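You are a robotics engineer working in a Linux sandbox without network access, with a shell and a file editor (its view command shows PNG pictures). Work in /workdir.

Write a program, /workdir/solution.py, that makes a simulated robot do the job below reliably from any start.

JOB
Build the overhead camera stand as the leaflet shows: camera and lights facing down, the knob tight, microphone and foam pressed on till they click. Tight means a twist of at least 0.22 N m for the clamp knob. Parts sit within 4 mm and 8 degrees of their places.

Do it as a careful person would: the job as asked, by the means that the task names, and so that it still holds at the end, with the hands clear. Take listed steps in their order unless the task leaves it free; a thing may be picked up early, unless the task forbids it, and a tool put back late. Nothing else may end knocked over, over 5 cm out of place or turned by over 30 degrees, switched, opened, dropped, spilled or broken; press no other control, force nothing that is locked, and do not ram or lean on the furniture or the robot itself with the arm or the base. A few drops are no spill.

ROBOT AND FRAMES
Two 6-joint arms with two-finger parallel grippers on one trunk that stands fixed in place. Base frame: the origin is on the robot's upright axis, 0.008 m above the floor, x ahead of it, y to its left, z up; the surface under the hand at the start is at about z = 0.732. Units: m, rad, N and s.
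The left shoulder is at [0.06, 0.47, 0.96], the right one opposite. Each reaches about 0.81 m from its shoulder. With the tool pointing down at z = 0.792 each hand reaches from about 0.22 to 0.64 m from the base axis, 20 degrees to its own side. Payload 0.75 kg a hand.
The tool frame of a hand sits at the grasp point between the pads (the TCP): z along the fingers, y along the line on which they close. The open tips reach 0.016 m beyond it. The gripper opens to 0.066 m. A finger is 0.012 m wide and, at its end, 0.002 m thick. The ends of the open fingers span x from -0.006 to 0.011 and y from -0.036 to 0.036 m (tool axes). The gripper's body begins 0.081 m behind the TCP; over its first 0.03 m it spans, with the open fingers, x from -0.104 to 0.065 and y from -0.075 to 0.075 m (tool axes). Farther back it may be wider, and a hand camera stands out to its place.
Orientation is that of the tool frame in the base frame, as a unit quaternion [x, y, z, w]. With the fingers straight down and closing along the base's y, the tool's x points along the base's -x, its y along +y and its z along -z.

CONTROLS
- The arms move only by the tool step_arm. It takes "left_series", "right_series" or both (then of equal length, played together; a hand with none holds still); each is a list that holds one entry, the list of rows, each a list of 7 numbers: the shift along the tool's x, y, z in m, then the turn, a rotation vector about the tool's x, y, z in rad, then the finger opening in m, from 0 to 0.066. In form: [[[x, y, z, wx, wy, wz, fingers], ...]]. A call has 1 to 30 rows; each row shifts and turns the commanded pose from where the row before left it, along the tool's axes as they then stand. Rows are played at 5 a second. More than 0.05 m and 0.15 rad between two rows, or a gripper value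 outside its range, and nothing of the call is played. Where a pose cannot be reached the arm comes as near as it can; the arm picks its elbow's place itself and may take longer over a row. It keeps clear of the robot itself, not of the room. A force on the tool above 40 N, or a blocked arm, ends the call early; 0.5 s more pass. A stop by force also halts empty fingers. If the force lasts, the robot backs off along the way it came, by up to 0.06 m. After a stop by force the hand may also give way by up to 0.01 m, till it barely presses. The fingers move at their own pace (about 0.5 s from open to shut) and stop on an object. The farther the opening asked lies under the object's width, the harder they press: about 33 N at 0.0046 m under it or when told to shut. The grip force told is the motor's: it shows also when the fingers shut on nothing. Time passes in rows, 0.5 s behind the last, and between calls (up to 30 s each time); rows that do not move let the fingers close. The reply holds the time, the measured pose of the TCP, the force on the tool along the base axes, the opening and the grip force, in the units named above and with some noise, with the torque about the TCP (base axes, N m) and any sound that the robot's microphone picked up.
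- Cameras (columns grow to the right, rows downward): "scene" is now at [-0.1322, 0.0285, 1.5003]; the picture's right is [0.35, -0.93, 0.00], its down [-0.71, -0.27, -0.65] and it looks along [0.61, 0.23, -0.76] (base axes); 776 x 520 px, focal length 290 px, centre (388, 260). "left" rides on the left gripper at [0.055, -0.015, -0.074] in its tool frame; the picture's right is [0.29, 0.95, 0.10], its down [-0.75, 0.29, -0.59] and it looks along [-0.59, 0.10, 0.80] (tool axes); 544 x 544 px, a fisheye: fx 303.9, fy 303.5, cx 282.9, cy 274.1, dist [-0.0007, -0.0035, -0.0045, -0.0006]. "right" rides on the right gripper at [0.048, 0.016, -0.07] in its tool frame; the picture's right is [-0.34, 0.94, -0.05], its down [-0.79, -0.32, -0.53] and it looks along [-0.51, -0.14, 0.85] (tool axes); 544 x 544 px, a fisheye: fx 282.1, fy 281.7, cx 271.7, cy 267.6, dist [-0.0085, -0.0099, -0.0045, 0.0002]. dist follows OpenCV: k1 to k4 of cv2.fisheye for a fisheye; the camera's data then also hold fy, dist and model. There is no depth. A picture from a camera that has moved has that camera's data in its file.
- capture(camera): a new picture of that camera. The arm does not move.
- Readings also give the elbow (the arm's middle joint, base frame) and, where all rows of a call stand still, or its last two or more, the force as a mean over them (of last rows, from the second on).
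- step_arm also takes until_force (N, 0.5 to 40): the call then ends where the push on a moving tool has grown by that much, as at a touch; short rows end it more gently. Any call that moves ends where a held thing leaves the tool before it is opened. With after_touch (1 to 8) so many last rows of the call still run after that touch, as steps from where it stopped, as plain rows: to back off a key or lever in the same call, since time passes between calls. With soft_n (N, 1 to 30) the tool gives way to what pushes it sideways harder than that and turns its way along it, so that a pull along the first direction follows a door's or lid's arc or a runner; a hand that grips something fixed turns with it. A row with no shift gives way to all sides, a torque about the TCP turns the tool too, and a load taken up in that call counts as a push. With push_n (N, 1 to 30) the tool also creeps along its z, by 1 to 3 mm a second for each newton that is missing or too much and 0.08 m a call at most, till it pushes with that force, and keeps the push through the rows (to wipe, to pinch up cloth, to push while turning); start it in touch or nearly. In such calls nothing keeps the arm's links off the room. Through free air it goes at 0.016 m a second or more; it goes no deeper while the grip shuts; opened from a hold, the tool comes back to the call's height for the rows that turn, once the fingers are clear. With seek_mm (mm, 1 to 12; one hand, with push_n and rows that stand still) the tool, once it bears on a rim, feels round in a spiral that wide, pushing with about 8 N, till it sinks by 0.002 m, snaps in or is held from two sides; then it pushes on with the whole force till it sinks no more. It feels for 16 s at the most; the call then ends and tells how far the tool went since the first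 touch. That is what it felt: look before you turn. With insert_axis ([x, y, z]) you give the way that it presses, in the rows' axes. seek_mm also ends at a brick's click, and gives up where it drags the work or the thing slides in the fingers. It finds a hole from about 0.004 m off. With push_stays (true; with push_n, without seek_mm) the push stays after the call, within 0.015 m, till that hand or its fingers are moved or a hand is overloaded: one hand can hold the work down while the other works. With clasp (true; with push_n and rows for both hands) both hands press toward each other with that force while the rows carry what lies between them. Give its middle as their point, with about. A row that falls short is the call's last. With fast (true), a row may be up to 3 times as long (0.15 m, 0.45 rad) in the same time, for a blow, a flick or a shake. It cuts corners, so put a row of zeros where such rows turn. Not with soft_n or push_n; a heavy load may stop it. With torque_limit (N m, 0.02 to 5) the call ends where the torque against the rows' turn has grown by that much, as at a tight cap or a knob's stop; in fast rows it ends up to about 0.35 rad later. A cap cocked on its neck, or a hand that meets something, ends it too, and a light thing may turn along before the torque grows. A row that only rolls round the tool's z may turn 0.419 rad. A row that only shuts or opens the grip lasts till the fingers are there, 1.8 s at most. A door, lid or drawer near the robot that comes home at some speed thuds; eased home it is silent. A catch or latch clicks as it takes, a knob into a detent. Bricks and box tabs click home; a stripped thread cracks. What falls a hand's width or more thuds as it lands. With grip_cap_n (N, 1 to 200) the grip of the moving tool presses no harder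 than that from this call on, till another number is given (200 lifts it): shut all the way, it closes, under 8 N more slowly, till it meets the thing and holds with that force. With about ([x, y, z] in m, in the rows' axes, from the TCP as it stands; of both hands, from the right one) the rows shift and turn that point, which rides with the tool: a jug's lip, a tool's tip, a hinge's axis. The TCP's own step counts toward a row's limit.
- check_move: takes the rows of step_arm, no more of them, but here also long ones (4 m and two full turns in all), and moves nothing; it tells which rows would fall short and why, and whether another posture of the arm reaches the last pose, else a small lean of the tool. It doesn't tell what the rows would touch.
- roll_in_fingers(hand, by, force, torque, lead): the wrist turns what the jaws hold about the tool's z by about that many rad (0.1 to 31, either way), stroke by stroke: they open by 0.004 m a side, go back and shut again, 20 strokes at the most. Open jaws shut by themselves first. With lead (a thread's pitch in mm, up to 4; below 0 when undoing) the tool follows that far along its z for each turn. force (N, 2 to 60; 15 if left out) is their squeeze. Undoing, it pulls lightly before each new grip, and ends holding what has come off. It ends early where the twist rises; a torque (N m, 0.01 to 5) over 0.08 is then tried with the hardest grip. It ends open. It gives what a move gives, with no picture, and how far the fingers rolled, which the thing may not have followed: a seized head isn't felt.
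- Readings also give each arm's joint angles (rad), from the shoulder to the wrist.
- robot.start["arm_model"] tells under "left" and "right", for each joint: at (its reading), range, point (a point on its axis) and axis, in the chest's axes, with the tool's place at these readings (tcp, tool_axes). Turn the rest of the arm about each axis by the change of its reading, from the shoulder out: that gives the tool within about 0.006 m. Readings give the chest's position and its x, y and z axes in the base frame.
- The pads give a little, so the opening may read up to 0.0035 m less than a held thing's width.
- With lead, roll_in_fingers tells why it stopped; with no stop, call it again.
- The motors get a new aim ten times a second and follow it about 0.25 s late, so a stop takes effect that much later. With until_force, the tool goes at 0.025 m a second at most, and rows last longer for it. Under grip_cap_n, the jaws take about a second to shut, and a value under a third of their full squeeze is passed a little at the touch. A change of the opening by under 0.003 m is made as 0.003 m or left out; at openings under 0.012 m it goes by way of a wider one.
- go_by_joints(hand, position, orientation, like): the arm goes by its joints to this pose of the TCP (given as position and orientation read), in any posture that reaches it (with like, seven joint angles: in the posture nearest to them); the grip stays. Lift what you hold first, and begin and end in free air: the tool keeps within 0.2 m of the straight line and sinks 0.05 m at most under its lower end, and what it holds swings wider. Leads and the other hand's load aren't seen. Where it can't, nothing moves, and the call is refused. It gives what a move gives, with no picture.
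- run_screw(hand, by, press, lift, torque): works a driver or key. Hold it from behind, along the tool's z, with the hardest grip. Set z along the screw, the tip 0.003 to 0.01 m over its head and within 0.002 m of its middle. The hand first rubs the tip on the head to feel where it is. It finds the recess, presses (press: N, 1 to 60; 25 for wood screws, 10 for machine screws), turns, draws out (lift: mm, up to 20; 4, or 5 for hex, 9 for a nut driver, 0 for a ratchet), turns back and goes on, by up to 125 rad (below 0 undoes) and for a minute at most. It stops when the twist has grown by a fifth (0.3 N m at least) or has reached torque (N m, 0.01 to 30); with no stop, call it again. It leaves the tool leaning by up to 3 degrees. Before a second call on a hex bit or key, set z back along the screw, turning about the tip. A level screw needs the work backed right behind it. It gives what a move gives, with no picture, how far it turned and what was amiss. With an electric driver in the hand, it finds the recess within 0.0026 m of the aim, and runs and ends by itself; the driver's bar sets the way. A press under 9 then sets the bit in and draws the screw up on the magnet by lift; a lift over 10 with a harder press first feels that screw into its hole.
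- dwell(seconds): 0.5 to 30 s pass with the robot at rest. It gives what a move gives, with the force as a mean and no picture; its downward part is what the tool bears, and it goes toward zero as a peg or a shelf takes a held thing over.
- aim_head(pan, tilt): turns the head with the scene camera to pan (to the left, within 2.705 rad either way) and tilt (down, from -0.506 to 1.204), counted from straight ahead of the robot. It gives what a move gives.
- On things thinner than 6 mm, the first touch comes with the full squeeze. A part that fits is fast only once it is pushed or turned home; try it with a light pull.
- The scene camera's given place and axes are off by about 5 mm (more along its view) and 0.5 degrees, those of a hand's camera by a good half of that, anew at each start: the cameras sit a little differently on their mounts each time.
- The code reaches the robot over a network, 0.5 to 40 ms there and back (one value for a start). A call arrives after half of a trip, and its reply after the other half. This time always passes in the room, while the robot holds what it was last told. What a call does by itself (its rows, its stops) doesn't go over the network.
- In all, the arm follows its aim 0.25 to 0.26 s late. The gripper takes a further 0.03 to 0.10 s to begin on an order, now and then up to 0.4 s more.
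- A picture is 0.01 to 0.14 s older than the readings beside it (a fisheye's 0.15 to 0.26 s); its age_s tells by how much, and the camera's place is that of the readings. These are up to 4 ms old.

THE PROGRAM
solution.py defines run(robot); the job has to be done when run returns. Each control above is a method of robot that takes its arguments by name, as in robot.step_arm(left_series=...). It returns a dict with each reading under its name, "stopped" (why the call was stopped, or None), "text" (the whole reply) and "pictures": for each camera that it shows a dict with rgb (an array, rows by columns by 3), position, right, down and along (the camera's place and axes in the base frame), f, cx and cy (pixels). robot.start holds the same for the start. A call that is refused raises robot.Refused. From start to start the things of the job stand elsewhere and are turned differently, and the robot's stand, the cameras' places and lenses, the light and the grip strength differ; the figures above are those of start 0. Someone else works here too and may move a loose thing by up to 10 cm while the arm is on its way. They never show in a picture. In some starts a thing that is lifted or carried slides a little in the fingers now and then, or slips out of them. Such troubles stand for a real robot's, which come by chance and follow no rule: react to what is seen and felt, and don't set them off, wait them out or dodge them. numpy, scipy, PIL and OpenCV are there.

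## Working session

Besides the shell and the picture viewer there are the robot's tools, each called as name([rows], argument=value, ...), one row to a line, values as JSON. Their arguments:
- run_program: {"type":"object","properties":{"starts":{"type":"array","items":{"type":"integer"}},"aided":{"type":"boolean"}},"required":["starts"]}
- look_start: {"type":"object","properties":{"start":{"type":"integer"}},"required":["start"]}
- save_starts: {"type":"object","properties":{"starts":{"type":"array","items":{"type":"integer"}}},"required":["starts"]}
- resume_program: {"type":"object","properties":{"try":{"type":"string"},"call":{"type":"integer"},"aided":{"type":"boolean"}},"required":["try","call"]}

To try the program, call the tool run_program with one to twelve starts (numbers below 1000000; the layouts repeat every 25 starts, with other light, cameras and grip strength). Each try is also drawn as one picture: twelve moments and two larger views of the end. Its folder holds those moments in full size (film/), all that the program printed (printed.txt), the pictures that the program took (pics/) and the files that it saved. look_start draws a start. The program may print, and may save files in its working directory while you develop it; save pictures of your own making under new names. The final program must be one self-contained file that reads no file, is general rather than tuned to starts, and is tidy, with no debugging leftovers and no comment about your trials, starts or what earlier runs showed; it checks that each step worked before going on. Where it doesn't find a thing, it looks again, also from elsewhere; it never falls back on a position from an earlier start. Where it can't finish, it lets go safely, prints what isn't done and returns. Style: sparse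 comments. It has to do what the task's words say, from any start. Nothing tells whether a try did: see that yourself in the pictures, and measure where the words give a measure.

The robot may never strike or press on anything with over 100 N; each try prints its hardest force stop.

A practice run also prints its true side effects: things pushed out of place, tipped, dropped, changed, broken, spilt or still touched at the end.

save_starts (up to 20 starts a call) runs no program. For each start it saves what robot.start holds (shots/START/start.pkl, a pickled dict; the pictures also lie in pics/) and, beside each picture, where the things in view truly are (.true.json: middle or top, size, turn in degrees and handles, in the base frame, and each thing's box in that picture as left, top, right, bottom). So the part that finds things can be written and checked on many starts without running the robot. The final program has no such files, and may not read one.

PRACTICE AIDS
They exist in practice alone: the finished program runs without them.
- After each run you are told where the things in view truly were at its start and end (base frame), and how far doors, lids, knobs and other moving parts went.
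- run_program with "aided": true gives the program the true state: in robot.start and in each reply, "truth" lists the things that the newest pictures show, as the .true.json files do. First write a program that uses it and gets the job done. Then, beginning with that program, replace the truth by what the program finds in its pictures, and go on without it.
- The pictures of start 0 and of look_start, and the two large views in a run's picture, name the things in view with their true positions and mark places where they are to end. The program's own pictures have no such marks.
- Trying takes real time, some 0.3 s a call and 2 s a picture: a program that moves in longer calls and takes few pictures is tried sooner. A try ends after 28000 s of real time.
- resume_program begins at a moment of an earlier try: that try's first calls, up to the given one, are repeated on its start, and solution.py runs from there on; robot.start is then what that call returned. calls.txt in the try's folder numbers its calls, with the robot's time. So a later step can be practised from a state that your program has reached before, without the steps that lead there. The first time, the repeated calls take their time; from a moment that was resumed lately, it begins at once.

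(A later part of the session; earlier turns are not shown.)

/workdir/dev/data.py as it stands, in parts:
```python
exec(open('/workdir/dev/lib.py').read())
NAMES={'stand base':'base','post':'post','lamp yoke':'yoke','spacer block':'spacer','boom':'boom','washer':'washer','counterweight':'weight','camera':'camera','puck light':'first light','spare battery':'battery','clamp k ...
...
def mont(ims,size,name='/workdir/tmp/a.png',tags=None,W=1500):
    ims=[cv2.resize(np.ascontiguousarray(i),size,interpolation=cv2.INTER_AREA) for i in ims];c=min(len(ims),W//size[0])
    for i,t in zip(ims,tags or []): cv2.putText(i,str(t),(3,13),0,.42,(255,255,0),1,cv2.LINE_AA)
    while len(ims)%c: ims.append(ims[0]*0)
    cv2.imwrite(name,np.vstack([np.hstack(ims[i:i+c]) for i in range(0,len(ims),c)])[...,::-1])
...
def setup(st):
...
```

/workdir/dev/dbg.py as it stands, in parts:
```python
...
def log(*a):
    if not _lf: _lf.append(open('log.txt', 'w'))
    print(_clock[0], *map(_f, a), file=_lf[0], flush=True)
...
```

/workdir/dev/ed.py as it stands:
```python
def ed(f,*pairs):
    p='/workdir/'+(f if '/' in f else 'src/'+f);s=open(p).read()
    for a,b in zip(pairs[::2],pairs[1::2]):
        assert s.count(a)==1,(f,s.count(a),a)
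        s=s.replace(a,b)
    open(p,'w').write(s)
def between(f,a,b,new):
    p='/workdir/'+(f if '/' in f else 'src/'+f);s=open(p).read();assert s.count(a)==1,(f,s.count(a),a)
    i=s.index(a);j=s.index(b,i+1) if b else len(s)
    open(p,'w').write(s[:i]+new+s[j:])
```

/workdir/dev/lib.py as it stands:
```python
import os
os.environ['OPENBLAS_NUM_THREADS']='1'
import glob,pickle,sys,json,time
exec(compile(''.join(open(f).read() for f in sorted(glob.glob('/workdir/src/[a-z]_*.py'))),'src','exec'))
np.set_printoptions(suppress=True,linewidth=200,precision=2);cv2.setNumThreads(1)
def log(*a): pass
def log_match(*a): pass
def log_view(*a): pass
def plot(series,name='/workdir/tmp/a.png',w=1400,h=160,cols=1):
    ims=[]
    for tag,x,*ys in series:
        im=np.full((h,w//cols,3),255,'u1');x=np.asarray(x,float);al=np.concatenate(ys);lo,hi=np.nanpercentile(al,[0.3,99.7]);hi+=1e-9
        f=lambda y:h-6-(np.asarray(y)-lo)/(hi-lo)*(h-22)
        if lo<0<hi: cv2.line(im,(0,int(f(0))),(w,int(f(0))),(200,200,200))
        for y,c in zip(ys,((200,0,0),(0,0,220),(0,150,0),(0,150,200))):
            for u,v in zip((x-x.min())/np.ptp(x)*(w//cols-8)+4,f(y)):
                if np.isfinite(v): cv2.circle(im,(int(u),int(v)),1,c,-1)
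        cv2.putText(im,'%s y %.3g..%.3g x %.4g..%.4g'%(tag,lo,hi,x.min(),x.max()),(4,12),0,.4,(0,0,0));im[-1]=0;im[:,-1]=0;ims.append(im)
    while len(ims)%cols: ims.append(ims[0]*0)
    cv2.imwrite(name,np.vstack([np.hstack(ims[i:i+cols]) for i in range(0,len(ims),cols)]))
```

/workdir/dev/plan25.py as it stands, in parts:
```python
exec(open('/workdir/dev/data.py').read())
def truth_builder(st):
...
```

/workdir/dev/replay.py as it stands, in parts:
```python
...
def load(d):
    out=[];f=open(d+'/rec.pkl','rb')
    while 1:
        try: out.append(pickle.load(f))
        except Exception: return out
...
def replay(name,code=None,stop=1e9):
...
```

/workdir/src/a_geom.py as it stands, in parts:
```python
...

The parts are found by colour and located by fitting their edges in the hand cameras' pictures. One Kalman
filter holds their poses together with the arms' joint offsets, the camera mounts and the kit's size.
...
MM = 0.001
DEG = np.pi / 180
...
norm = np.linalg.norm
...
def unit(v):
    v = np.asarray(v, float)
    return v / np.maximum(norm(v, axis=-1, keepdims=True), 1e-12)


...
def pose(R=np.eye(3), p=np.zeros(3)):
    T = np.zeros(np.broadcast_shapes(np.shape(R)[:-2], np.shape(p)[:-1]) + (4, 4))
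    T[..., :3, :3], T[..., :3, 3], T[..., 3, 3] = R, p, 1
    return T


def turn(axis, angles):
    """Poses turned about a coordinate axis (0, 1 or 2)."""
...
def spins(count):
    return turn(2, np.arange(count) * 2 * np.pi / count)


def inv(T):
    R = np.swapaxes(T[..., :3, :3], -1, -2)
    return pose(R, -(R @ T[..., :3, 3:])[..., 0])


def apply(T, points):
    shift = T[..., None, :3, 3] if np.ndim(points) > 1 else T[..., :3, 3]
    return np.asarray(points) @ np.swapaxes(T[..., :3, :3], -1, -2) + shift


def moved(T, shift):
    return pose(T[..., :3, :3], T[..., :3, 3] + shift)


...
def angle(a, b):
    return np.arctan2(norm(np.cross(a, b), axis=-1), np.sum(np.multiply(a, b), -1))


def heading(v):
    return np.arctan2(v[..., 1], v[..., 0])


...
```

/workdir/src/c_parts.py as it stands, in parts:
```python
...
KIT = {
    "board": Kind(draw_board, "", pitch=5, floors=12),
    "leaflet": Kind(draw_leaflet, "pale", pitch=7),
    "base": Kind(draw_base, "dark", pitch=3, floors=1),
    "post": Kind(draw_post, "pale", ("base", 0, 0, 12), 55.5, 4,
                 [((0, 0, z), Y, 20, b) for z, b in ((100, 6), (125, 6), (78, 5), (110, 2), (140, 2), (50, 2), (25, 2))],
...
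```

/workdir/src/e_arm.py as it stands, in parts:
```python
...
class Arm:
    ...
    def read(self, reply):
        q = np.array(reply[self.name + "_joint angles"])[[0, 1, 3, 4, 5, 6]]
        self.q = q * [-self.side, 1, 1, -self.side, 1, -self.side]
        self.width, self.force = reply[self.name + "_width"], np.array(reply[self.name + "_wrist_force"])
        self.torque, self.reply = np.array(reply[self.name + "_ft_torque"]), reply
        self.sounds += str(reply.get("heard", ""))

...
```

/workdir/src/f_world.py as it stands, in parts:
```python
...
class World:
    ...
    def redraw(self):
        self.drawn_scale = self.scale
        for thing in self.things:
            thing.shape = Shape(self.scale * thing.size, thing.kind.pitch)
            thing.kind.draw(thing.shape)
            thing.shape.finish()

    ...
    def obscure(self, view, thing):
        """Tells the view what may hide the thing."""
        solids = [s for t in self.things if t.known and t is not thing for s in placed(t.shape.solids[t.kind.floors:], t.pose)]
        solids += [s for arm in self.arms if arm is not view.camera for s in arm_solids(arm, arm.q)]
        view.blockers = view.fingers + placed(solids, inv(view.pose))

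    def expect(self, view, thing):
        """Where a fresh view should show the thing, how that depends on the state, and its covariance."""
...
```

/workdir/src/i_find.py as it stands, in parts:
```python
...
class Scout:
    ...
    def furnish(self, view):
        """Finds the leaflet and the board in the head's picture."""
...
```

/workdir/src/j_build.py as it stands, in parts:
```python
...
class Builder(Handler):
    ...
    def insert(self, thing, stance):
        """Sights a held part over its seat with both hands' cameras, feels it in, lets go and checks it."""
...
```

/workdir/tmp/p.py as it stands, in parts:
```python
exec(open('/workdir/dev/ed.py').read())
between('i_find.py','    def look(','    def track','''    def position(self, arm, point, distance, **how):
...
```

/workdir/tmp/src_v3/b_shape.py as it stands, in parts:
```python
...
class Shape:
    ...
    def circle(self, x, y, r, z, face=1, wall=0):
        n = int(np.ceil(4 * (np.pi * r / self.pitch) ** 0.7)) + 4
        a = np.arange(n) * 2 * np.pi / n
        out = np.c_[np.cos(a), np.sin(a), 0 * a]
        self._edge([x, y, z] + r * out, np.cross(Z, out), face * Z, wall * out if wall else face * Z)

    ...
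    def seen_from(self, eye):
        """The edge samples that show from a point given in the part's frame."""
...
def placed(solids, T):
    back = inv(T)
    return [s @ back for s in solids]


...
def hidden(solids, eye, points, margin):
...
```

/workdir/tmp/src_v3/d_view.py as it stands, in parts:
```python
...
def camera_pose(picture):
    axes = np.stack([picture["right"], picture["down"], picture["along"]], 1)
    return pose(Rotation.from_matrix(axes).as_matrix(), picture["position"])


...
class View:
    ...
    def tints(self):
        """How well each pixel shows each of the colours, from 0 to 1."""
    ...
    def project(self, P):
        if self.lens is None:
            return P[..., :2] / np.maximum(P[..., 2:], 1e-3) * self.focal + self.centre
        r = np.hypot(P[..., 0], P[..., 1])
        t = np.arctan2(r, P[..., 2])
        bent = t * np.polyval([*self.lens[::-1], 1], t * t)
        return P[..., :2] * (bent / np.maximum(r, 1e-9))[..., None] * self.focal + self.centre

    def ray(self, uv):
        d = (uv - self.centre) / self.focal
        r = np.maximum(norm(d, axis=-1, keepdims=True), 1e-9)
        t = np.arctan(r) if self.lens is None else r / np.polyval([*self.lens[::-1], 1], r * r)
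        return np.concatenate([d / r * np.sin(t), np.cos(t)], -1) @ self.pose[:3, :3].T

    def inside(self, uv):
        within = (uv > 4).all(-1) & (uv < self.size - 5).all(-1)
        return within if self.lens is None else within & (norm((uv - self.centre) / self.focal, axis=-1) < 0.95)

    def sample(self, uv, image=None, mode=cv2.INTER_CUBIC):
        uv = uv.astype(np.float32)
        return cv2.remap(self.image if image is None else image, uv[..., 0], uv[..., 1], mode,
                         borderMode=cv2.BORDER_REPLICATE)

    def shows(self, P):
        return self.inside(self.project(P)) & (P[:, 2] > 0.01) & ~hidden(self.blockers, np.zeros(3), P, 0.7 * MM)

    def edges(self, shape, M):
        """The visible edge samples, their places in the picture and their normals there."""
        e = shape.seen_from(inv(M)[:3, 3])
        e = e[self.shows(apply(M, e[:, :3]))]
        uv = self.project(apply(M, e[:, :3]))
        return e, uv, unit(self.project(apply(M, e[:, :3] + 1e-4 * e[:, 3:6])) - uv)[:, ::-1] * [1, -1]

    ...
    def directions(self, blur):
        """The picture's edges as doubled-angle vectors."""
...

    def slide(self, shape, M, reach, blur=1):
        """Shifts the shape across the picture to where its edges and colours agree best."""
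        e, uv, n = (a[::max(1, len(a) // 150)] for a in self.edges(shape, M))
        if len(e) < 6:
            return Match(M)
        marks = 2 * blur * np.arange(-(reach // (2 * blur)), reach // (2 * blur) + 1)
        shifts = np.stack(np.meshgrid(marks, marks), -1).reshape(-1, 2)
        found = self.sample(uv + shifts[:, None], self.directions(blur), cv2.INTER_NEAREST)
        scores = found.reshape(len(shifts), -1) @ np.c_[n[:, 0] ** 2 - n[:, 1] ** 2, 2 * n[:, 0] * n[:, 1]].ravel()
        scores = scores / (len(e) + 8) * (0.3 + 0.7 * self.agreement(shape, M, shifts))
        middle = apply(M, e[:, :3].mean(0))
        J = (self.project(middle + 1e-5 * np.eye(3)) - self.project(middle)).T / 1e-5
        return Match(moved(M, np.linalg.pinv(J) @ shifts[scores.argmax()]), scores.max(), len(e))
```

```bash
cd /workdir && cat > dev/lg.sh <<'E'
#!/bin/bash
# lg.sh run from to [grep]
awk -v a=$2 -v b=$3 '$1>=a && $1<=b' /workdir/runs/$1/log.txt | grep -E "${4:-.}" | sed 's/  */ /g' | cut -c1-${W:-170}
E
chmod +x dev/lg.sh; W=260 dev/lg.sh 019_start12 567 690 "plan bat|see.*battery (rec|riv)"; dev/lg.sh 019_start0 570 680 "see.*battery (rec|riv)"; dev/lg.sh 019_start12 805 814 "light|yoke| h "; W=260 dev/lg.sh 019_start12 903 979 "plan cam|TROU"; dev/lg.sh 019_start0 929 950 "micro|FORCE|at part|closed"
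```

```text
572 see 347 r battery recognise foot 5 ok 0.76 n159 s0 [1.2 -0.6 -1.3 7.7 -6.6 9.7]
572 plan battery ((right [0.430 -0.074 0.759] lean 30 w 37 2) (right [0.486 -0.044 0.769] lean 61 w 37 5.1) (right [0.486 -0.044 0.769] lean 15 w 37 2.8) (right [0.496 -0.032 0.769] lean 15 w 37 1) (right [0.496 -0.032 0.769] lean 32 w 31 1.4) (right [0.439 0.
583 see 351 r battery rival ok 0.79 n75 s0 [-0.4 0.5 -3.3 -17.6 39.2 184.4]
583 plan battery ()
598 see 357 l battery recognise foot 3 ok 0.77 n200 s0 [-2.3 0.5 9.1 3056.6 28.2 -394.2]
598 plan battery ((right [0.383 0.001 0.746] lean 38 w 31 1.9) (right [0.380 -0.121 0.744] lean 22 w 31 0.6) (right [0.380 -0.121 0.744] lean 45 w 31 2.4) (right [0.439 0.046 0.757] lean 45 w 31 5.2))
614 plan battery ((right [0.380 -0.121 0.744] lean 22 w 31 0.7) (right [0.380 -0.121 0.744] lean 45 w 31 2.4) (right [0.439 0.046 0.757] lean 45 w 31 5.2))
629 see 369 r battery recognise foot 3 ok 0.87 n130 s0 [0.5 -1.1 -3.3 -3124.6 -26.1 -63.2]
629 plan battery ((right [0.382 -0.120 0.758] lean 28 w 37 2.9) (right [0.486 -0.044 0.769] lean 61 w 37 5.3) (right [0.486 -0.044 0.769] lean 15 w 37 2.9) (right [0.496 -0.032 0.769] lean 15 w 37 1) (right [0.496 -0.032 0.769] lean 32 w 31 1.4) (right [0.439 
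643 see 373 r battery rival ok 0.86 n71 s0 [1.8 0.7 -1.4 9.0 -12.7 -246.1]
643 plan battery ((right [0.486 -0.044 0.769] lean 60 w 37 4.8) (right [0.486 -0.044 0.769] lean 15 w 37 2.9) (right [0.496 -0.032 0.769] lean 15 w 37 1) (right [0.496 -0.032 0.769] lean 32 w 31 1.4) (right [0.439 0.045 0.757] lean 57 w 31 4.6))
647 see 375 r battery rival ok 0.87 n75 s0 [0.6 -0.9 -2.7 -7.9 -11.7 -3.4]
658 see 384 r battery recognise foot 5 ok 0.69 n159 s0 [-3.3 -0.4 0.6 0.5 -7.1 3.1]
658 plan battery ((right [0.488 -0.042 0.766] lean 8 w 31 2.3) (right [0.372 -0.118 0.768] lean 8 w 31 0.1) (right [0.372 -0.118 0.768] lean 30 w 31 0.9) (right [0.440 0.046 0.757] lean 60 w 31 4.9))
672 plan battery ((right [0.372 -0.118 0.768] lean 7 w 31 0.1) (right [0.372 -0.118 0.768] lean 30 w 31 0.9) (right [0.440 0.046 0.757] lean 60 w 31 4.9))
686 see 395 r battery recognise foot 5 ok 0.75 n201 s0 [-1.5 -2.1 -0.4 3098.2 -11.3 18.4]
686 plan battery ((right [0.389 -0.123 0.766] lean 37 w 31 1.7) (right [0.440 0.046 0.757] lean 52 w 31 5.2))
575 see 402 r battery recognise foot 5 ok 0.85 n126 s0 [0.7 -1.2 -0.3 3112.3 -29.3 -15.2]
600 see 414 r battery recognise foot 6 ok 0.84 n124 s0 [2.4 -0.9 -0.1 -8.0 1.0 -3138.8]
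629 see 428 r battery recognise foot 4 ok 0.77 n117 s0 [-2.3 -2.3 -0.1 3141.4 -12.0 9.5]
645 see 433 r battery rival BAD 0.63 n153 s0 [-0.0 -0.2 -0.0 -16.1 7.8 10.7]
656 see 441 r battery recognise foot 5 ok 0.81 n124 s0 [-1.2 -0.7 -1.2 3136.6 -9.5 3.5]
680 see 454 r battery recognise foot 4 ok 0.77 n117 s0 [-1.2 -2.9 -0.5 -5.6 -10.9 0.6]
805 l h 4.9 [0.1 0.2 0.2 -0.8 1.1 0.4] F [-1.5 0.9 0.2] w 36.1 
806 see 509 l second light track ok 0.78 n74 s0 [0.0 -0.1 -0.2 0.1 4.4 0.0]
806 see 512 l yoke track ok 0.79 n60 s0 [-0.0 -0.1 0.1 0.4 0.6 1.0]
807 l h -2.5 [-1.2 -0.2 -1.1 1.6 7.5 -3.8] F [-1.8 1.2 3.8] w 36.1 
808 l h -4.5 [-0.8 -0.4 -3.3 1.3 5.9 -2.7] F [-2.2 4.2 5.0] w 36.1 
809 l h -7.0 [-0.6 -0.4 -5.2 3.3 7.7 0.1] F [0.9 3.8 10.8] w 36.1 
813 see 518 l yoke track ok 0.73 n138 s2 [-1.2 -0.1 0.5 -1.0 -5.1 -1.8]
813 see 521 l first light track BAD 0.77 n7 s0 [-0.2 -0.0 0.0 1.0 -1.6 -0.3]
813 see 522 l second light track ok 0.70 n104 s4 [0.8 0.4 -2.3 25.0 20.5 0.2]
814 see 525 r yoke track ok 0.66 n174 s0 [-0.1 -0.1 0.2 -2.8 -0.9 -0.4]
814 see 531 r first light track ok 0.48 n106 s1 [-0.1 -0.4 -0.0 3.4 -1.5 -0.8]
814 see 532 r second light track ok 0.58 n106 s7 [-0.6 0.2 1.2 -1.3 -14.3 -2.4]
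814 see 533 r second light rival ok 0.76 n106 s0 [-2.2 2.5 1.0 -55.4 -29.3 46.7]
814 misfit second light 3.1 -1.4 1.8
814 ===== second light t 1296 cpu 149
814 plan second light ((left [0.382 0.190 0.898] lean 1 w 39 0.1) (left [0.379 0.189 0.900] lean 0 w 39 0.2))
909 plan camera ((right [0.562 -0.120 0.744] lean 12 w 39 0.6) (right [0.377 -0.120 0.744] lean 16 w 39 0.2) (right [0.377 -0.120 0.744] lean 14 w 39 0.2) (right [0.349 0.115 0.936] lean 30 w 39 1.3))
922 plan camera ((right [0.381 0.002 0.744] lean 16 w 39 3.2) (left [0.381 0.002 0.744] lean 1 w 39 5) (left [0.349 0.115 0.936] lean 15 w 39 0.4))
934 plan camera ((left [0.381 -0.001 0.749] lean 1 w 39 7) (left [0.349 0.115 0.936] lean 23 w 39 0.8))
937 TROUBLE no free way for the left arm
942 plan camera ((left [0.381 0.000 0.749] lean 1 w 39 7.1) (left [0.349 0.115 0.936] lean 23 w 39 0.8))
945 TROUBLE no free way for the left arm
950 plan camera ((left [0.382 -0.001 0.749] lean 1 w 39 7.1) (left [0.349 0.114 0.936] lean 23 w 39 0.8))
953 TROUBLE no free way for the left arm
958 plan camera ((right [0.383 0.001 0.750] lean 31 w 39 1.4) (right [0.378 -0.120 0.744] lean 23 w 39 0.5) (right [0.378 -0.120 0.744] lean 14 w 39 0.2) (right [0.349 0.114 0.936] lean 30 w 39 1.3))
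969 plan camera ((right [0.378 -0.121 0.744] lean 23 w 39 0.5) (right [0.378 -0.121 0.744] lean 14 w 39 0.2) (right [0.349 0.114 0.936] lean 30 w 39 1.3))
929 ===== microphone t 1337 cpu 106
934 see 796 r microphone recognise foot 9 ok 0.65 n94 s0 [2.9 0.3 1.9 6.2 43.4 477.4]
934 plan microphone ((right [0.283 -0.245 0.748] lean 46 w 18 2.5) (right [0.352 0.091 0.938] lean 45 w 18 2.3))
938 see 797 r microphone track ok 0.60 n118 s1 [-1.2 0.7 -0.1 -3.5 -1.8 -0.1]
940 see 798 r microphone track ok 0.55 n117 s0 [0.2 -0.4 -0.5 -5.0 3.1 -0.0]
941 FORCE right (10 0 16.2)
943 FORCE right (9.5 -0.3 15.5)
944 FORCE right (6.5 -3.9 21.7)
945 FORCE right (8 -3.1 22.2)
945 r at part [-6.7 0.5 -6.0 -10.8 11.4 9.7] F [8.0 -3.1 22.2] w 31.5 
946 FORCE right (4.9 -1.8 20.7)
946 r closed 17.57 F [4.9 -1.8 20.7] w 9.9 
946 TROUBLE the fingers didn't close well on the microphone
947 FORCE right (4.6 -0.2 21.8)
950 ===== microphone t 1369 cpu 108
```

```bash
cd /workdir && cat > dev/mont.py <<'E'
import sys,cv2,numpy as np,glob
size=int(sys.argv[1]);ims=[]
for a in sys.argv[2:]:
    if 'start' in a: d=glob.glob('/workdir/runs/'+a)[-1];continue
    if a[0]=='p':
        im=cv2.imread(glob.glob(d+'/pics/%s*.png'%a[1:])[0]);ims.append(cv2.resize((255*(im/255)**.7).astype('u1'),(size,size),interpolation=cv2.INTER_AREA));continue
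    r=[int(x) for x in a.split('-')]
    for n in range(r[0],r[-1]+1): ims.append(cv2.resize(cv2.imread(d+'/dbg/%04d.jpg'%n),(size,size),interpolation=cv2.INTER_AREA))
c=min(len(ims),1500//size)
while len(ims)%c: ims.append(ims[0]*0)
cv2.imwrite('/workdir/tmp/a.png',np.vstack([np.hstack(ims[i:i+c]) for i in range(0,len(ims),c)]))
E
python3 dev/mont.py 300 019_start12 347 357 369 395 532 533 019_start0 402 796 797 798; ls runs/019_start0/pics | sed -n '20,26p'
```

```text
028_right.png
031_right.json
031_right.png
035_right.json
035_right.png
039_scene.json
039_scene.png
```

View /workdir/tmp/a.png

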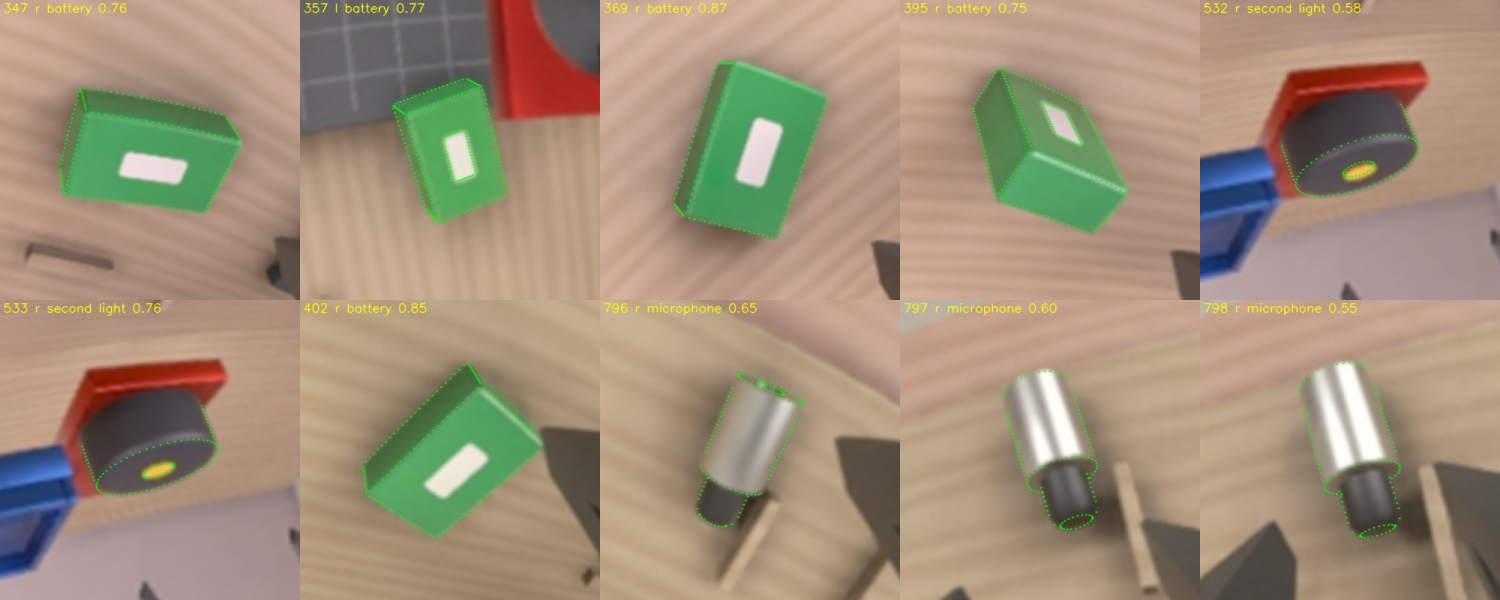

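```bash
cd /workdir && cat > dev/ck.py <<'E'
exec(open('/workdir/dev/data.py').read())
sys.path.insert(0,'/workdir/dev');import replay
def ck(run,n):
    n=max(int(os.path.basename(f)[:-4]) for f in glob.glob('/workdir/runs/%s/ck/*.pkl'%run) if int(os.path.basename(f)[:-4])<=n)
    class U(pickle.Unpickler):
        def persistent_load(s,i): return None if i=='robot' else KIT[i[1:]] if i[0]=='K' else globals()[i[1:]]
    b=U(open('/workdir/runs/%s/ck/%d.pkl'%(run,n),'rb')).load();b.world.redraw();return b
@functools.lru_cache(4)
def rec(run): return replay.load('/workdir/runs/'+run)
def pic(b,run,n):
    R=rec(run);f=glob.glob('/workdir/runs/%s/pics/%03d_*.png'%(run,n))[0];c=f.split('_')[-1][:-4];p=dict(R[n][2]['pictures'][c],rgb=cv2.imread(f)[...,::-1].copy())
    for a in b.arms:
        a.read(next(r for _,_,r in R[n::-1] if isinstance(r,dict) and a.name+'_joint angles' in r))
    class F:
        def capture(camera): return {'pictures':{c:p}}
    b.world.robot=F;v=b.world.capture(b.world.head if c=='scene' else b.arms[c=='right']);v.rgb=p['rgb'];return v
def overlay(b,v,things,size=500):
    im=cv2.resize((255*(v.rgb/255.)**.75).astype('u1'),None,fx=2,fy=2,interpolation=cv2.INTER_CUBIC)
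    for t in things:
        if t.known:
            for u in v.edges(t.shape,b.world.expect(v,t)[0])[1]: cv2.circle(im,(int(u[0]*32+8),int(u[1]*32+8)),20,(0,255,0),-1,cv2.LINE_AA,4)
    return im
E
cat > tmp/t.py <<'E'
exec(open('/workdir/dev/ck.py').read())
ims=[]
for run,c,ns in(('019_start0',950,(934,938,575)),('019_start12',250,(253,735,572))):
    b=ck(run,c);print(b.board.middle,heading(b.board.pose[:3,0])/DEG,b.world.scale)
    for n in ns:
        n=min(int(os.path.basename(f).split('_')[0]) for f in glob.glob('/workdir/runs/%s/pics/*.png'%run) if int(os.path.basename(f).split('_')[0])>=n)
        ims.append(overlay(b,pic(b,run,n),[b.board]))
mont(ims,(500,500))
for st in range(25):
    T={t['name']:t for c in('scene','left','right') for t in json.load(open('/workdir/shots/%d/pics/000_%s.true.json'%(st,c)))['things']}
    if 'camera stand board' in T: print(st,np.array(T['camera stand board']['size'])/T['stand base']['size'][0]*200,end=';')
E
python3 tmp/t.py
```

```text
[0.39 0.09 0.74] -92.43319217277069 0.9760535756550237Traceback (most recent call last):
  File "/workdir/tmp/t.py", line 7, in <module>
    ims.append(overlay(b,pic(b,run,n),[b.board]))
                         ~~~^^^^^^^^^
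  File "<string>", line 11, in pic
KeyError: 'left'
```

View /workdir/tmp/a.png

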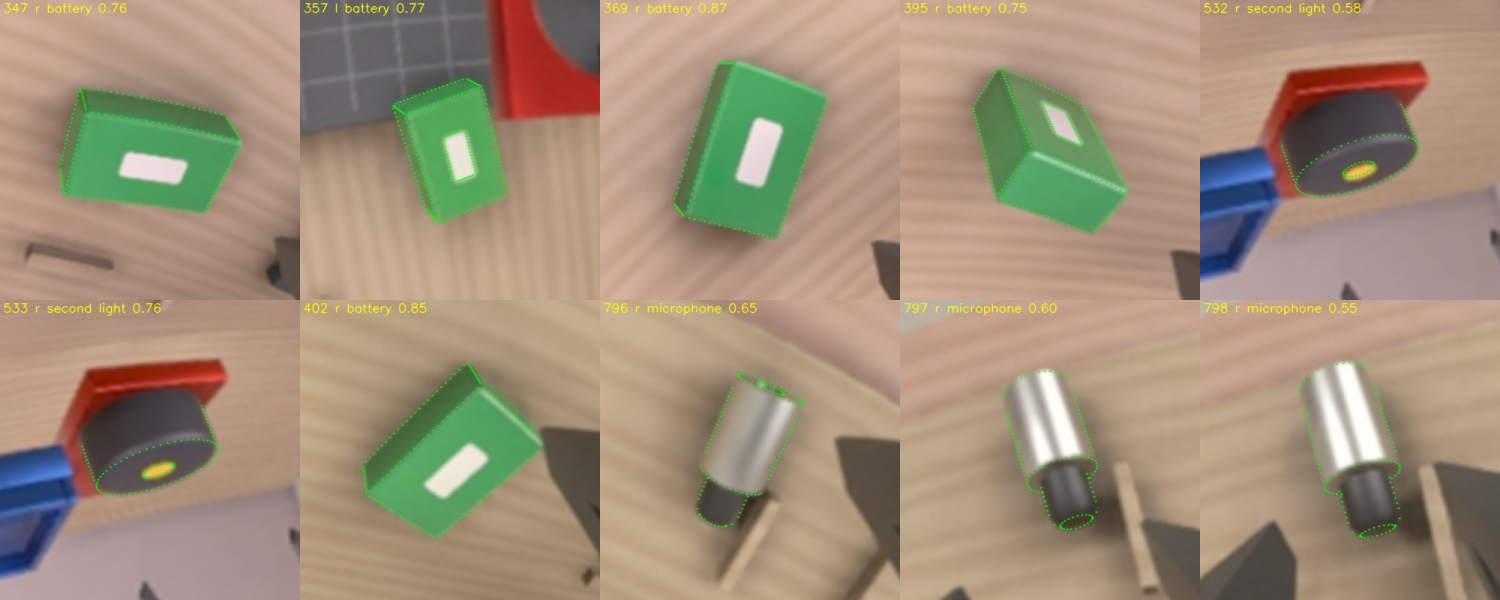

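```bash
cd /workdir && python3 - <<'E'
exec(open('/workdir/dev/ed.py').read())
between('dev/ck.py',"    R=rec(run);f=","    for a in b.arms","""    R=rec(run);n=next(i for i in range(n,len(R)) if R[i][0]=='capture');c=R[n][1]['camera'];k=sum(isinstance(r,dict) and c in r['pictures'] for _,_,r in R[:n])
    f=sorted(glob.glob('/workdir/runs/%s/pics/*_%s.png'%(run,c)),key=lambda f:int(os.path.basename(f).split('_')[0]))[k];p=dict(R[n][2]['pictures'][c],rgb=cv2.imread(f)[...,::-1].copy())
""")
ed('tmp/t.py',"        n=min(int(os.path.basename(f).split('_')[0]) for f in glob.glob('/workdir/runs/%s/pics/*.png'%run) if int(os.path.basename(f).split('_')[0])>=n)\n","")
E
python3 tmp/t.py
```

```text
[0.39 0.09 0.74] -92.43319217277069 0.9760535756550237
[0.43 0.1  0.74] -89.64510729692884 0.9641261204095999
1 [800.   319.58  16.93];2 [797.93 319.17  16.58];3 [797.92 318.75  16.67];4 [798.98 319.39  17.35];5 [800.  320.   17.3];6 [801.06 320.21  17.02];7 [800.   320.    16.84];8 [800.   320.2   17.17];9 [800.   320.21  17.02];10 [802.12 320.63  16.93];11 [798.99 319.6   17.09];13 [801.01 320.2   17.17];14 [801.03 320.    17.44];15 [802.02 321.21  17.17];16 [801.04 320.83  16.67];17 [800.   320.42  16.75];18 [798.96 319.17  16.58];19 [797.91 319.37  16.75];20 [801.02 320.81  17.26];21 [800.   319.79  16.67];22 [798.97 319.59  16.49];23 [800.   319.8   17.26];24 [801.04 320.21  16.58];
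```

View /workdir/tmp/a.png

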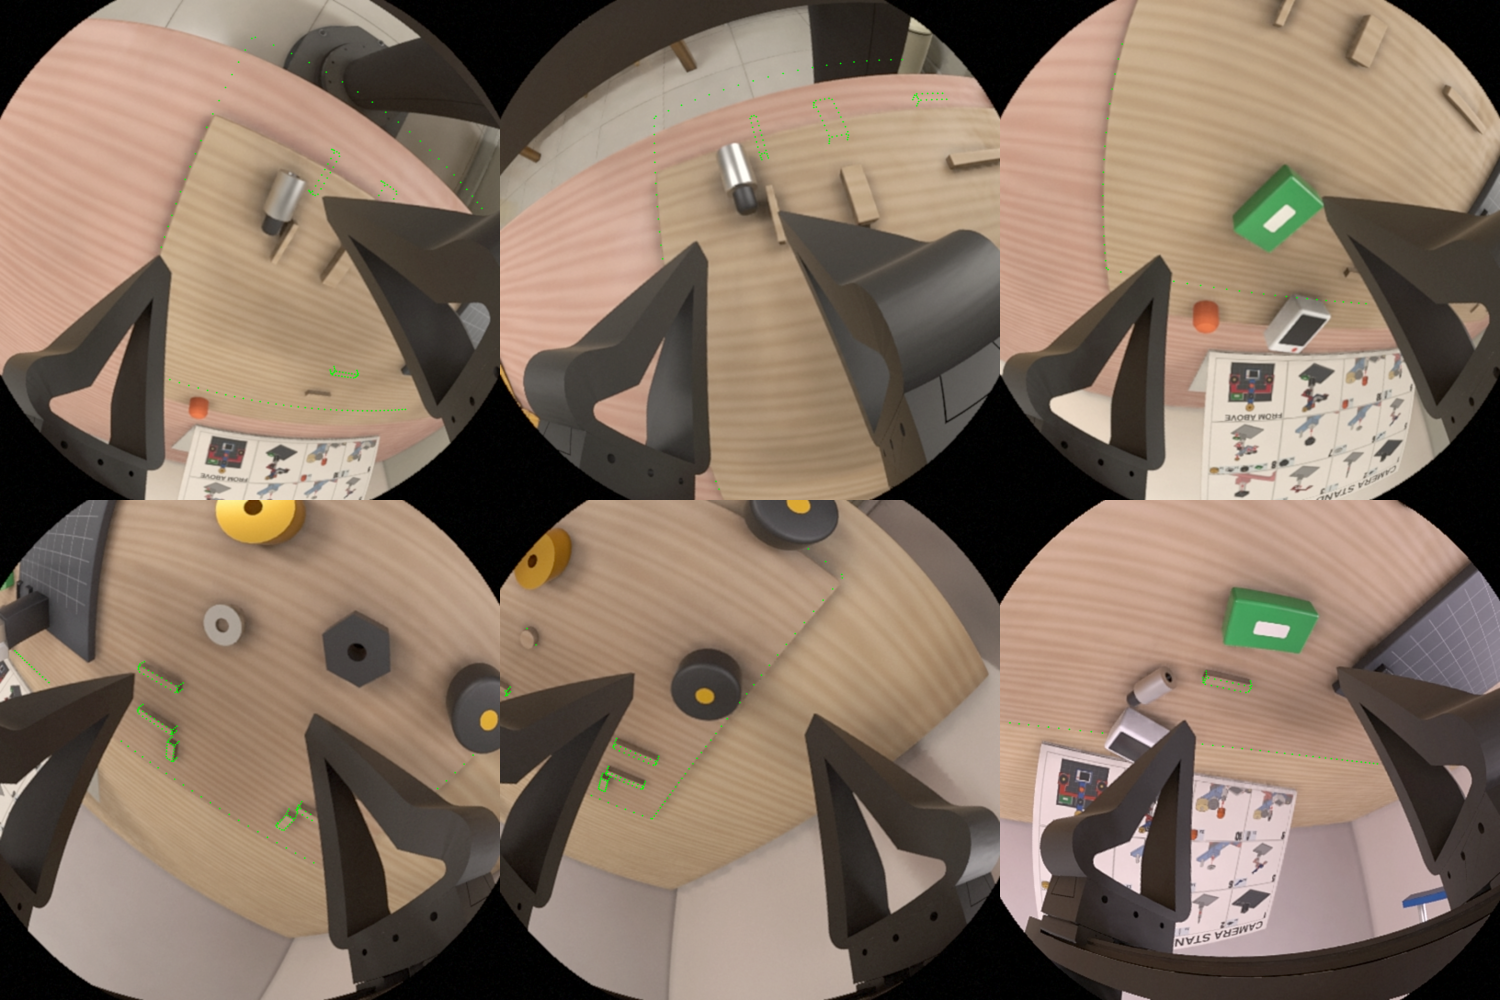

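```bash
cd /workdir && python3 - <<'E'
exec(open('/workdir/dev/ed.py').read())
ed('d_view.py','''    def slide(self, shape''','''    def sweep(self, shape, T, shifts):
        """How well a large shape's edges agree with the picture's at each of these shifts in its own frame."""
        M = inv(self.pose) @ T
        e = shape.seen_from(inv(M)[:3, 3])[::2]
        uv, ahead = (self.project(apply(M, e[:, :3] + k * e[:, 3:6]) + shifts[:, None] @ M[:3, :3].T) for k in (0, MM))
        u, v = np.moveaxis(unit(ahead - uv), 2, 0)
        found = self.sample(uv, self.directions(1), cv2.INTER_NEAREST) * self.inside(uv)[..., None]
        return (found[..., 0] * (v * v - u * u) - 2 * found[..., 1] * u * v).sum(1)

    def slide(self, shape''')
E
cat > tmp/t.py <<'E'
exec(open('/workdir/dev/ck.py').read())
def test(tag,w,o,views,true):
    t0=time.time();marks=np.arange(-.09,.0901,.003)
    maps=np.array([[v.sweep(o.shape,o.pose,x*X+marks[:,None]*Y) for x in marks[20:-20]] for v in views],np.float32)
    out=[]
    for k in(1,3):
        tot=sum(cv2.dilate(m,np.ones((k,k))) for m in maps);tot=tot-cv2.blur(tot,(11,1));i,j=divmod(tot.argmax(),len(marks));t2=tot.copy();t2[:,max(0,j-3):j+4]=-1e9
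        out+=[apply(inv(o.pose),true)[:2]*1000-[marks[20+i]*1000,marks[j]*1000],'%.0f/%.0f'%(tot.max(),t2.max())]
    print(tag,'head err',apply(inv(o.pose),true)[:2]*1000,*out,'%.1fs'%(time.time()-t0))
for st in STARTS:
    w,T,V,sc,tr=setup(st);furnish(w,T,sc);cal=[v for v in V if v.tag=='cal'];print('yaw err %.1f'%(heading(T['board'].pose[:3,0])/DEG-tr['camera stand board']['yaw']),end=' ')
    test(st,w,T['board'],cal,tr['camera stand board']['at'])
for run in('019_start0','019_start12'):
    b=ck(run,100);test(run,b.world,b.board,[pic(b,run,n) for n in (10,13,16,22,25,28)],b.board.middle)
E
python3 tmp/t.py
```

```text
yaw err 0.1 1 head err [-5.11  9.66] [-2.11  0.66] 65/26 [3.89 3.66] 46/20 0.6s
yaw err -0.6 7 head err [-4.26 10.49] [16.74  1.49] 55/40 [-4.26  1.49] 42/39 0.6s
yaw err -0.3 10 head err [5.7  0.79] [5.7  3.79] 55/23 [-0.3   6.79] 40/20 0.6s
yaw err 1.4 11 head err [ 4.77 -1.43] [16.77  1.57] 40/37 [16.77  1.57] 28/26 0.6s
yaw err 0.2 14 head err [  7.11 -10.49] [-4.89  4.51] 36/25 [-7.89  4.51] 30/22 0.6s
yaw err 0.5 22 head err [ 0.63 -2.52] [ 3.63 45.48] 42/35 [21.63 42.48] 37/31 0.6s
yaw err -0.5 23 head err [ 4.12 -2.97] [34.12 39.03] 27/23 [-7.88 36.03] 24/17 0.6s
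yaw err -0.6 24 head err [ 3.87 -2.21] [9.87 3.79] 38/28 [12.87  6.79] 32/18 0.6s
yaw err -0.2 30 head err [-3.3   3.09] [20.7  57.09] 40/38 [20.7  57.09] 32/26 0.6s
yaw err 0.0 34 head err [-5.72  0.22] [-32.72 -32.78] 40/33 [-35.72 -32.78] 27/23 0.6s
019_start0 head err [0. 0.] [-27. -12.] 46/25 [ 12. -12.] 46/22 0.6s
019_start12 head err [ 0. -0.] [-0. -0.] 59/24 [-3. -3.] 41/22 0.6s
```

```bash
cd /workdir && python3 - <<'E'
exec(open('/workdir/dev/ed.py').read())
between('d_view.py','    def sweep(','    def slide(','''    def sweep(self, shape, poses):
        """How well the edges of a shape that lies behind all blockers agree with the picture's in each pose."""
        M, scores = inv(self.pose) @ poses, []
        e = shape.seen_from(inv(M[len(M) // 2])[:3, 3])
        e = e[norm(apply(M[len(M) // 2], e[:, :3]), axis=1) < 0.45]
        rays = self.ray(np.dstack(np.meshgrid(*(np.arange(4, side, 8) for side in self.size))))
        covered = np.array([hidden(self.blockers, np.zeros(3), row, 2 * MM) for row in rays], np.float32)
        grain = self.directions(1) * (1 - cv2.resize(covered, self.size.tolist()))[..., None]
        for some in np.array_split(M, 12):
            uv, ahead = (self.project(apply(some, e[:, :3] + k * e[:, 3:6])) for k in (0, MM))
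            u, v = np.moveaxis(unit(ahead - uv), 2, 0)
            found = self.sample(uv, grain, cv2.INTER_NEAREST) * self.inside(uv)[..., None] if len(e) else uv
            scores.extend((found[..., 0] * (v * v - u * u) - 2 * found[..., 1] * u * v) @ np.where(e[:, 2] > MM, 1, W))
        return np.array(scores)

''')
ed('d_view.py',"np.cos(t)], -1) @ self.pose[:3, :3].T","np.cos(t)], -1)")
E
grep -n "\.ray(" src/*.py
cat > tmp/t.py <<'E'
exec(open('/workdir/dev/ck.py').read())
def test(tag,w,o,views,true,yaw):
    global W
    G=np.array(np.meshgrid(np.arange(-15,16,3),np.arange(-75,76,3),np.arange(-1.5,1.6,.5))).reshape(3,-1).T;P=o.pose@moved(turn(2,G[:,2]*DEG),G*[MM,MM,0]);print(tag,end=' ')
    for W in(1,.4):
        t0=time.time();tot=0;out=[]
        for v in views:
            w.obscure(v,o);v.blockers+=placed(w.things[2].solids,inv(v.pose));tot=tot+v.sweep(o.shape,P);i=tot.argmax();e=apply(inv(P[i]),true)[:2]*1000;out.append('%.0f'%e[1])
        print(' '.join(out),'| x %.0f yaw %.1f %.0f/%.0f %.1fs'%(e[0],heading(P[i][:3,0])/DEG-yaw,tot.max(),tot[abs(G[:,1]-G[i,1])>12].max(),(time.time()-t0)/len(views)),end=' || ')
    print()
for st in STARTS:
    w,T,V,sc,tr=setup(st);furnish(w,T,sc);t=tr['camera stand board']
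    test(st,w,T['board'],[v for v in V if v.tag!='cal'][:10],t['at'],t['yaw'])
for run in('019_start0','019_start12'):
    b=ck(run,100);test(run,b.world,b.board,[v for v in [pic(b,run,n) for n in range(34,64) if rec(run)[n][0]=='capture'] if v.lens is not None],b.board.middle,-90)
E
python3 tmp/t.py
```

```text
src/d_view.py:164:        rays = self.ray(np.dstack(np.meshgrid(*(np.arange(4, side, 8) for side in self.size))))
1 85 -2 4 4 4 -2 4 4 4 4 | x 1 yaw 0.1 293/227 0.2s || 85 4 -8 -8 4 4 4 4 4 4 | x 1 yaw 0.1 187/166 0.2s || 
7 46 2 8 8 8 2 2 2 8 8 | x 2 yaw -1.1 325/190 0.2s || 46 8 8 8 8 2 2 8 8 8 | x 2 yaw -1.1 262/133 0.2s || 
10 76 4 4 4 4 4 7 7 7 7 | x -0 yaw -0.8 290/211 0.2s || 76 7 7 7 7 4 7 7 7 7 | x -0 yaw -0.8 220/145 0.2s || 
11 -1 5 5 5 5 50 50 47 47 47 | x -2 yaw 0.4 264/249 0.2s || -1 50 50 50 47 50 47 47 47 47 | x -2 yaw 0.9 213/193 0.2s || 
14 -2 4 2 4 4 4 5 5 5 5 | x -2 yaw 0.2 246/175 0.2s || -2 4 4 4 4 5 5 5 5 5 | x -2 yaw 0.2 167/116 0.2s || 
22 -6 3 6 3 3 3 3 3 3 3 | x -2 yaw -0.0 211/139 0.2s || -6 4 4 9 9 3 3 3 3 0 | x -2 yaw 0.5 133/91 0.2s || 
23 36 3 54 45 48 51 48 48 48 48 | x -1 yaw 0.5 226/206 0.2s || 36 3 45 45 45 48 48 48 48 48 | x -1 yaw 0.5 190/171 0.2s || 
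24 73 52 46 46 46 40 49 49 49 49 | x 1 yaw -0.1 296/284 0.2s || 73 52 49 49 49 49 49 49 49 49 | x 1 yaw -0.1 238/209 0.2s || 
30 78 3 3 3 3 3 6 6 6 6 | x -3 yaw -0.7 271/154 0.2s || 78 3 3 3 3 3 6 6 6 6 | x -3 yaw -0.7 195/111 0.2s || 
34 -57 39 6 6 3 6 -3 -3 -3 -3 | x -3 yaw 1.5 216/179 0.2s || -57 6 6 6 6 6 -3 -3 -3 -3 | x -3 yaw 1.5 159/138 0.2s || 
019_start0 -48 -48 -48 -51 -51 -51 -51 -51 | x -0 yaw -1.8 210/134 0.2s || -45 -48 -48 -51 -51 -51 -51 -51 | x -0 yaw -1.8 146/72 0.2s || 
019_start12 -0 -0 -0 -0 -0 -0 -0 -0 | x 0 yaw 0.4 158/114 0.3s || -0 -0 -0 -0 -0 -0 -0 -0 | x 0 yaw 0.4 126/84 0.3s || 
```

```bash
cd /workdir && python3 - <<'E'
exec(open('/workdir/dev/ed.py').read())
between('d_view.py','        rays = self.ray(','        for some in np.array_split(M','''        covered = cv2.dilate(cv2.erode(self.tints.max(2), np.ones((5, 5))), np.ones((17, 17)))
        grain = self.directions(1) * (1 - covered.astype(np.float32))[..., None]
''')
between('d_view.py','    def ray(self','    def inside','')
ed('d_view.py',"of a shape that lies behind all blockers agree with the picture's in each pose","of a wooden shape agree with the picture's in each of the poses")
ed('tmp/t.py',"w.obscure(v,o);v.blockers+=placed(w.things[2].solids,inv(v.pose));","")
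E
python3 tmp/t.py
```

```text
1 85 -2 -2 -2 -2 -2 -2 -2 -2 -2 | x 1 yaw 0.6 165/113 0.2s || 85 -2 -2 -2 -2 -2 -2 -2 -2 -2 | x 1 yaw 0.6 70/60 0.2s || 
7 1 2 8 8 8 2 8 8 8 8 | x 2 yaw -1.1 257/157 0.2s || 1 2 8 8 8 8 8 8 8 8 | x 2 yaw -1.1 201/102 0.2s || 
10 -32 4 7 7 7 4 7 7 7 7 | x -0 yaw -0.8 245/132 0.2s || -32 4 7 7 7 7 7 7 7 7 | x -0 yaw -0.8 185/103 0.2s || 
11 -1 5 5 5 2 2 2 5 5 5 | x -1 yaw 0.4 134/87 0.2s || -1 5 5 5 2 2 2 5 5 5 | x -1 yaw 0.4 54/41 0.2s || 
14 -2 2 2 2 1 1 5 5 5 5 | x -2 yaw 0.2 197/120 0.2s || -2 2 2 2 2 5 5 5 5 5 | x -2 yaw 0.2 139/82 0.2s || 
22 3 4 6 9 3 6 6 6 6 6 | x -2 yaw 0.5 142/86 0.2s || 3 4 6 9 6 6 6 6 6 6 | x -2 yaw 0.5 93/53 0.2s || 
23 9 3 3 3 3 3 3 3 3 3 | x -2 yaw -0.5 99/70 0.2s || 9 3 66 66 3 3 3 3 3 3 | x -2 yaw 0.5 41/32 0.2s || 
24 73 1 1 1 4 1 4 4 4 7 | x 1 yaw -1.1 127/85 0.2s || 73 -59 1 1 4 1 4 4 4 7 | x 1 yaw -1.1 51/38 0.2s || 
30 78 3 9 9 3 9 9 9 9 9 | x -1 yaw -1.7 180/121 0.2s || 78 3 9 9 9 9 9 9 9 9 | x -1 yaw -1.7 135/73 0.2s || 
34 -12 6 6 6 3 6 6 6 6 6 | x -3 yaw 0.0 132/86 0.2s || -12 6 6 6 6 6 6 6 6 6 | x 3 yaw 0.0 88/55 0.2s || 
019_start0 -45 -45 -51 -51 -51 -51 -51 -51 | x -0 yaw -1.8 197/123 0.3s || -45 -45 -45 -51 -51 -51 -51 -51 | x -0 yaw -1.8 137/86 0.2s || 
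019_start12 -0 -0 -0 -0 -0 -0 -0 -0 | x 0 yaw 0.4 129/86 0.3s || -0 -0 -0 -0 -0 -0 -0 -0 | x 0 yaw 0.4 102/66 0.3s || 
```

```bash
cd /workdir && cat > tmp/t2.py <<'E'
exec(open('/workdir/dev/ck.py').read())
ribs=[(x, y, 20, 3) for x in (-350, -190) for y in (36, 82)] + [(x, 108, 4, 12) for x in (-330, -210)]+[(180, 63, 18, 3.5), (180, -110, 30, 3), (279, -103, 6, 15), (325, -103, 2, 15),(-235,-30,8,8)]
ims=[]
for run,d in(('019_start0',.046),('019_start12',0)):
    b=ck(run,2000);s=b.world.scale;B=b.board.pose@pose(p=d*Y);R=rec(run);N=[n for n in range(30,len(R)) if R[n][0]=='capture' and R[n][1]['camera']!='scene']
    for x,y,a,c in ribs:
        p=apply(B,np.array([x,y,8])*s*MM);C={n:camera_pose(list(R[n][2]['pictures'].values())[0]) for n in N}
        for n in sorted(N,key=lambda n:norm(C[n][:3,3]-p)+.15*angle(C[n][:3,3]-p,Z)+(n<280)*.1):
            v=pic(b,run,n)
            if v.shows(apply(inv(v.pose),p+.022*spins(6)[:,:3,0])).all(): break
        g=np.dstack(np.meshgrid(x+np.arange(-200,200)*.2,y-np.arange(-200,200)*.2,8))*s*MM
        im=(255*(v.sample(v.project(apply(inv(v.pose)@B,g.reshape(-1,3)).reshape(400,400,3))).clip(0,255)/255)**.8).astype('u1');im=cv2.normalize(im,None,0,255,cv2.NORM_MINMAX)
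        cv2.rectangle(im,(int(200-5*a),int(200-5*c)),(int(200+5*a),int(200+5*c)),(0,255,0),1);cv2.putText(im,'%d,%d'%(x,y),(5,30),0,1,(0,0,255),2);ims.append(im)
    ims.append(im*0)
mont(ims,(212,212))
E
python3 tmp/t2.py
```

```text
(no output)
```

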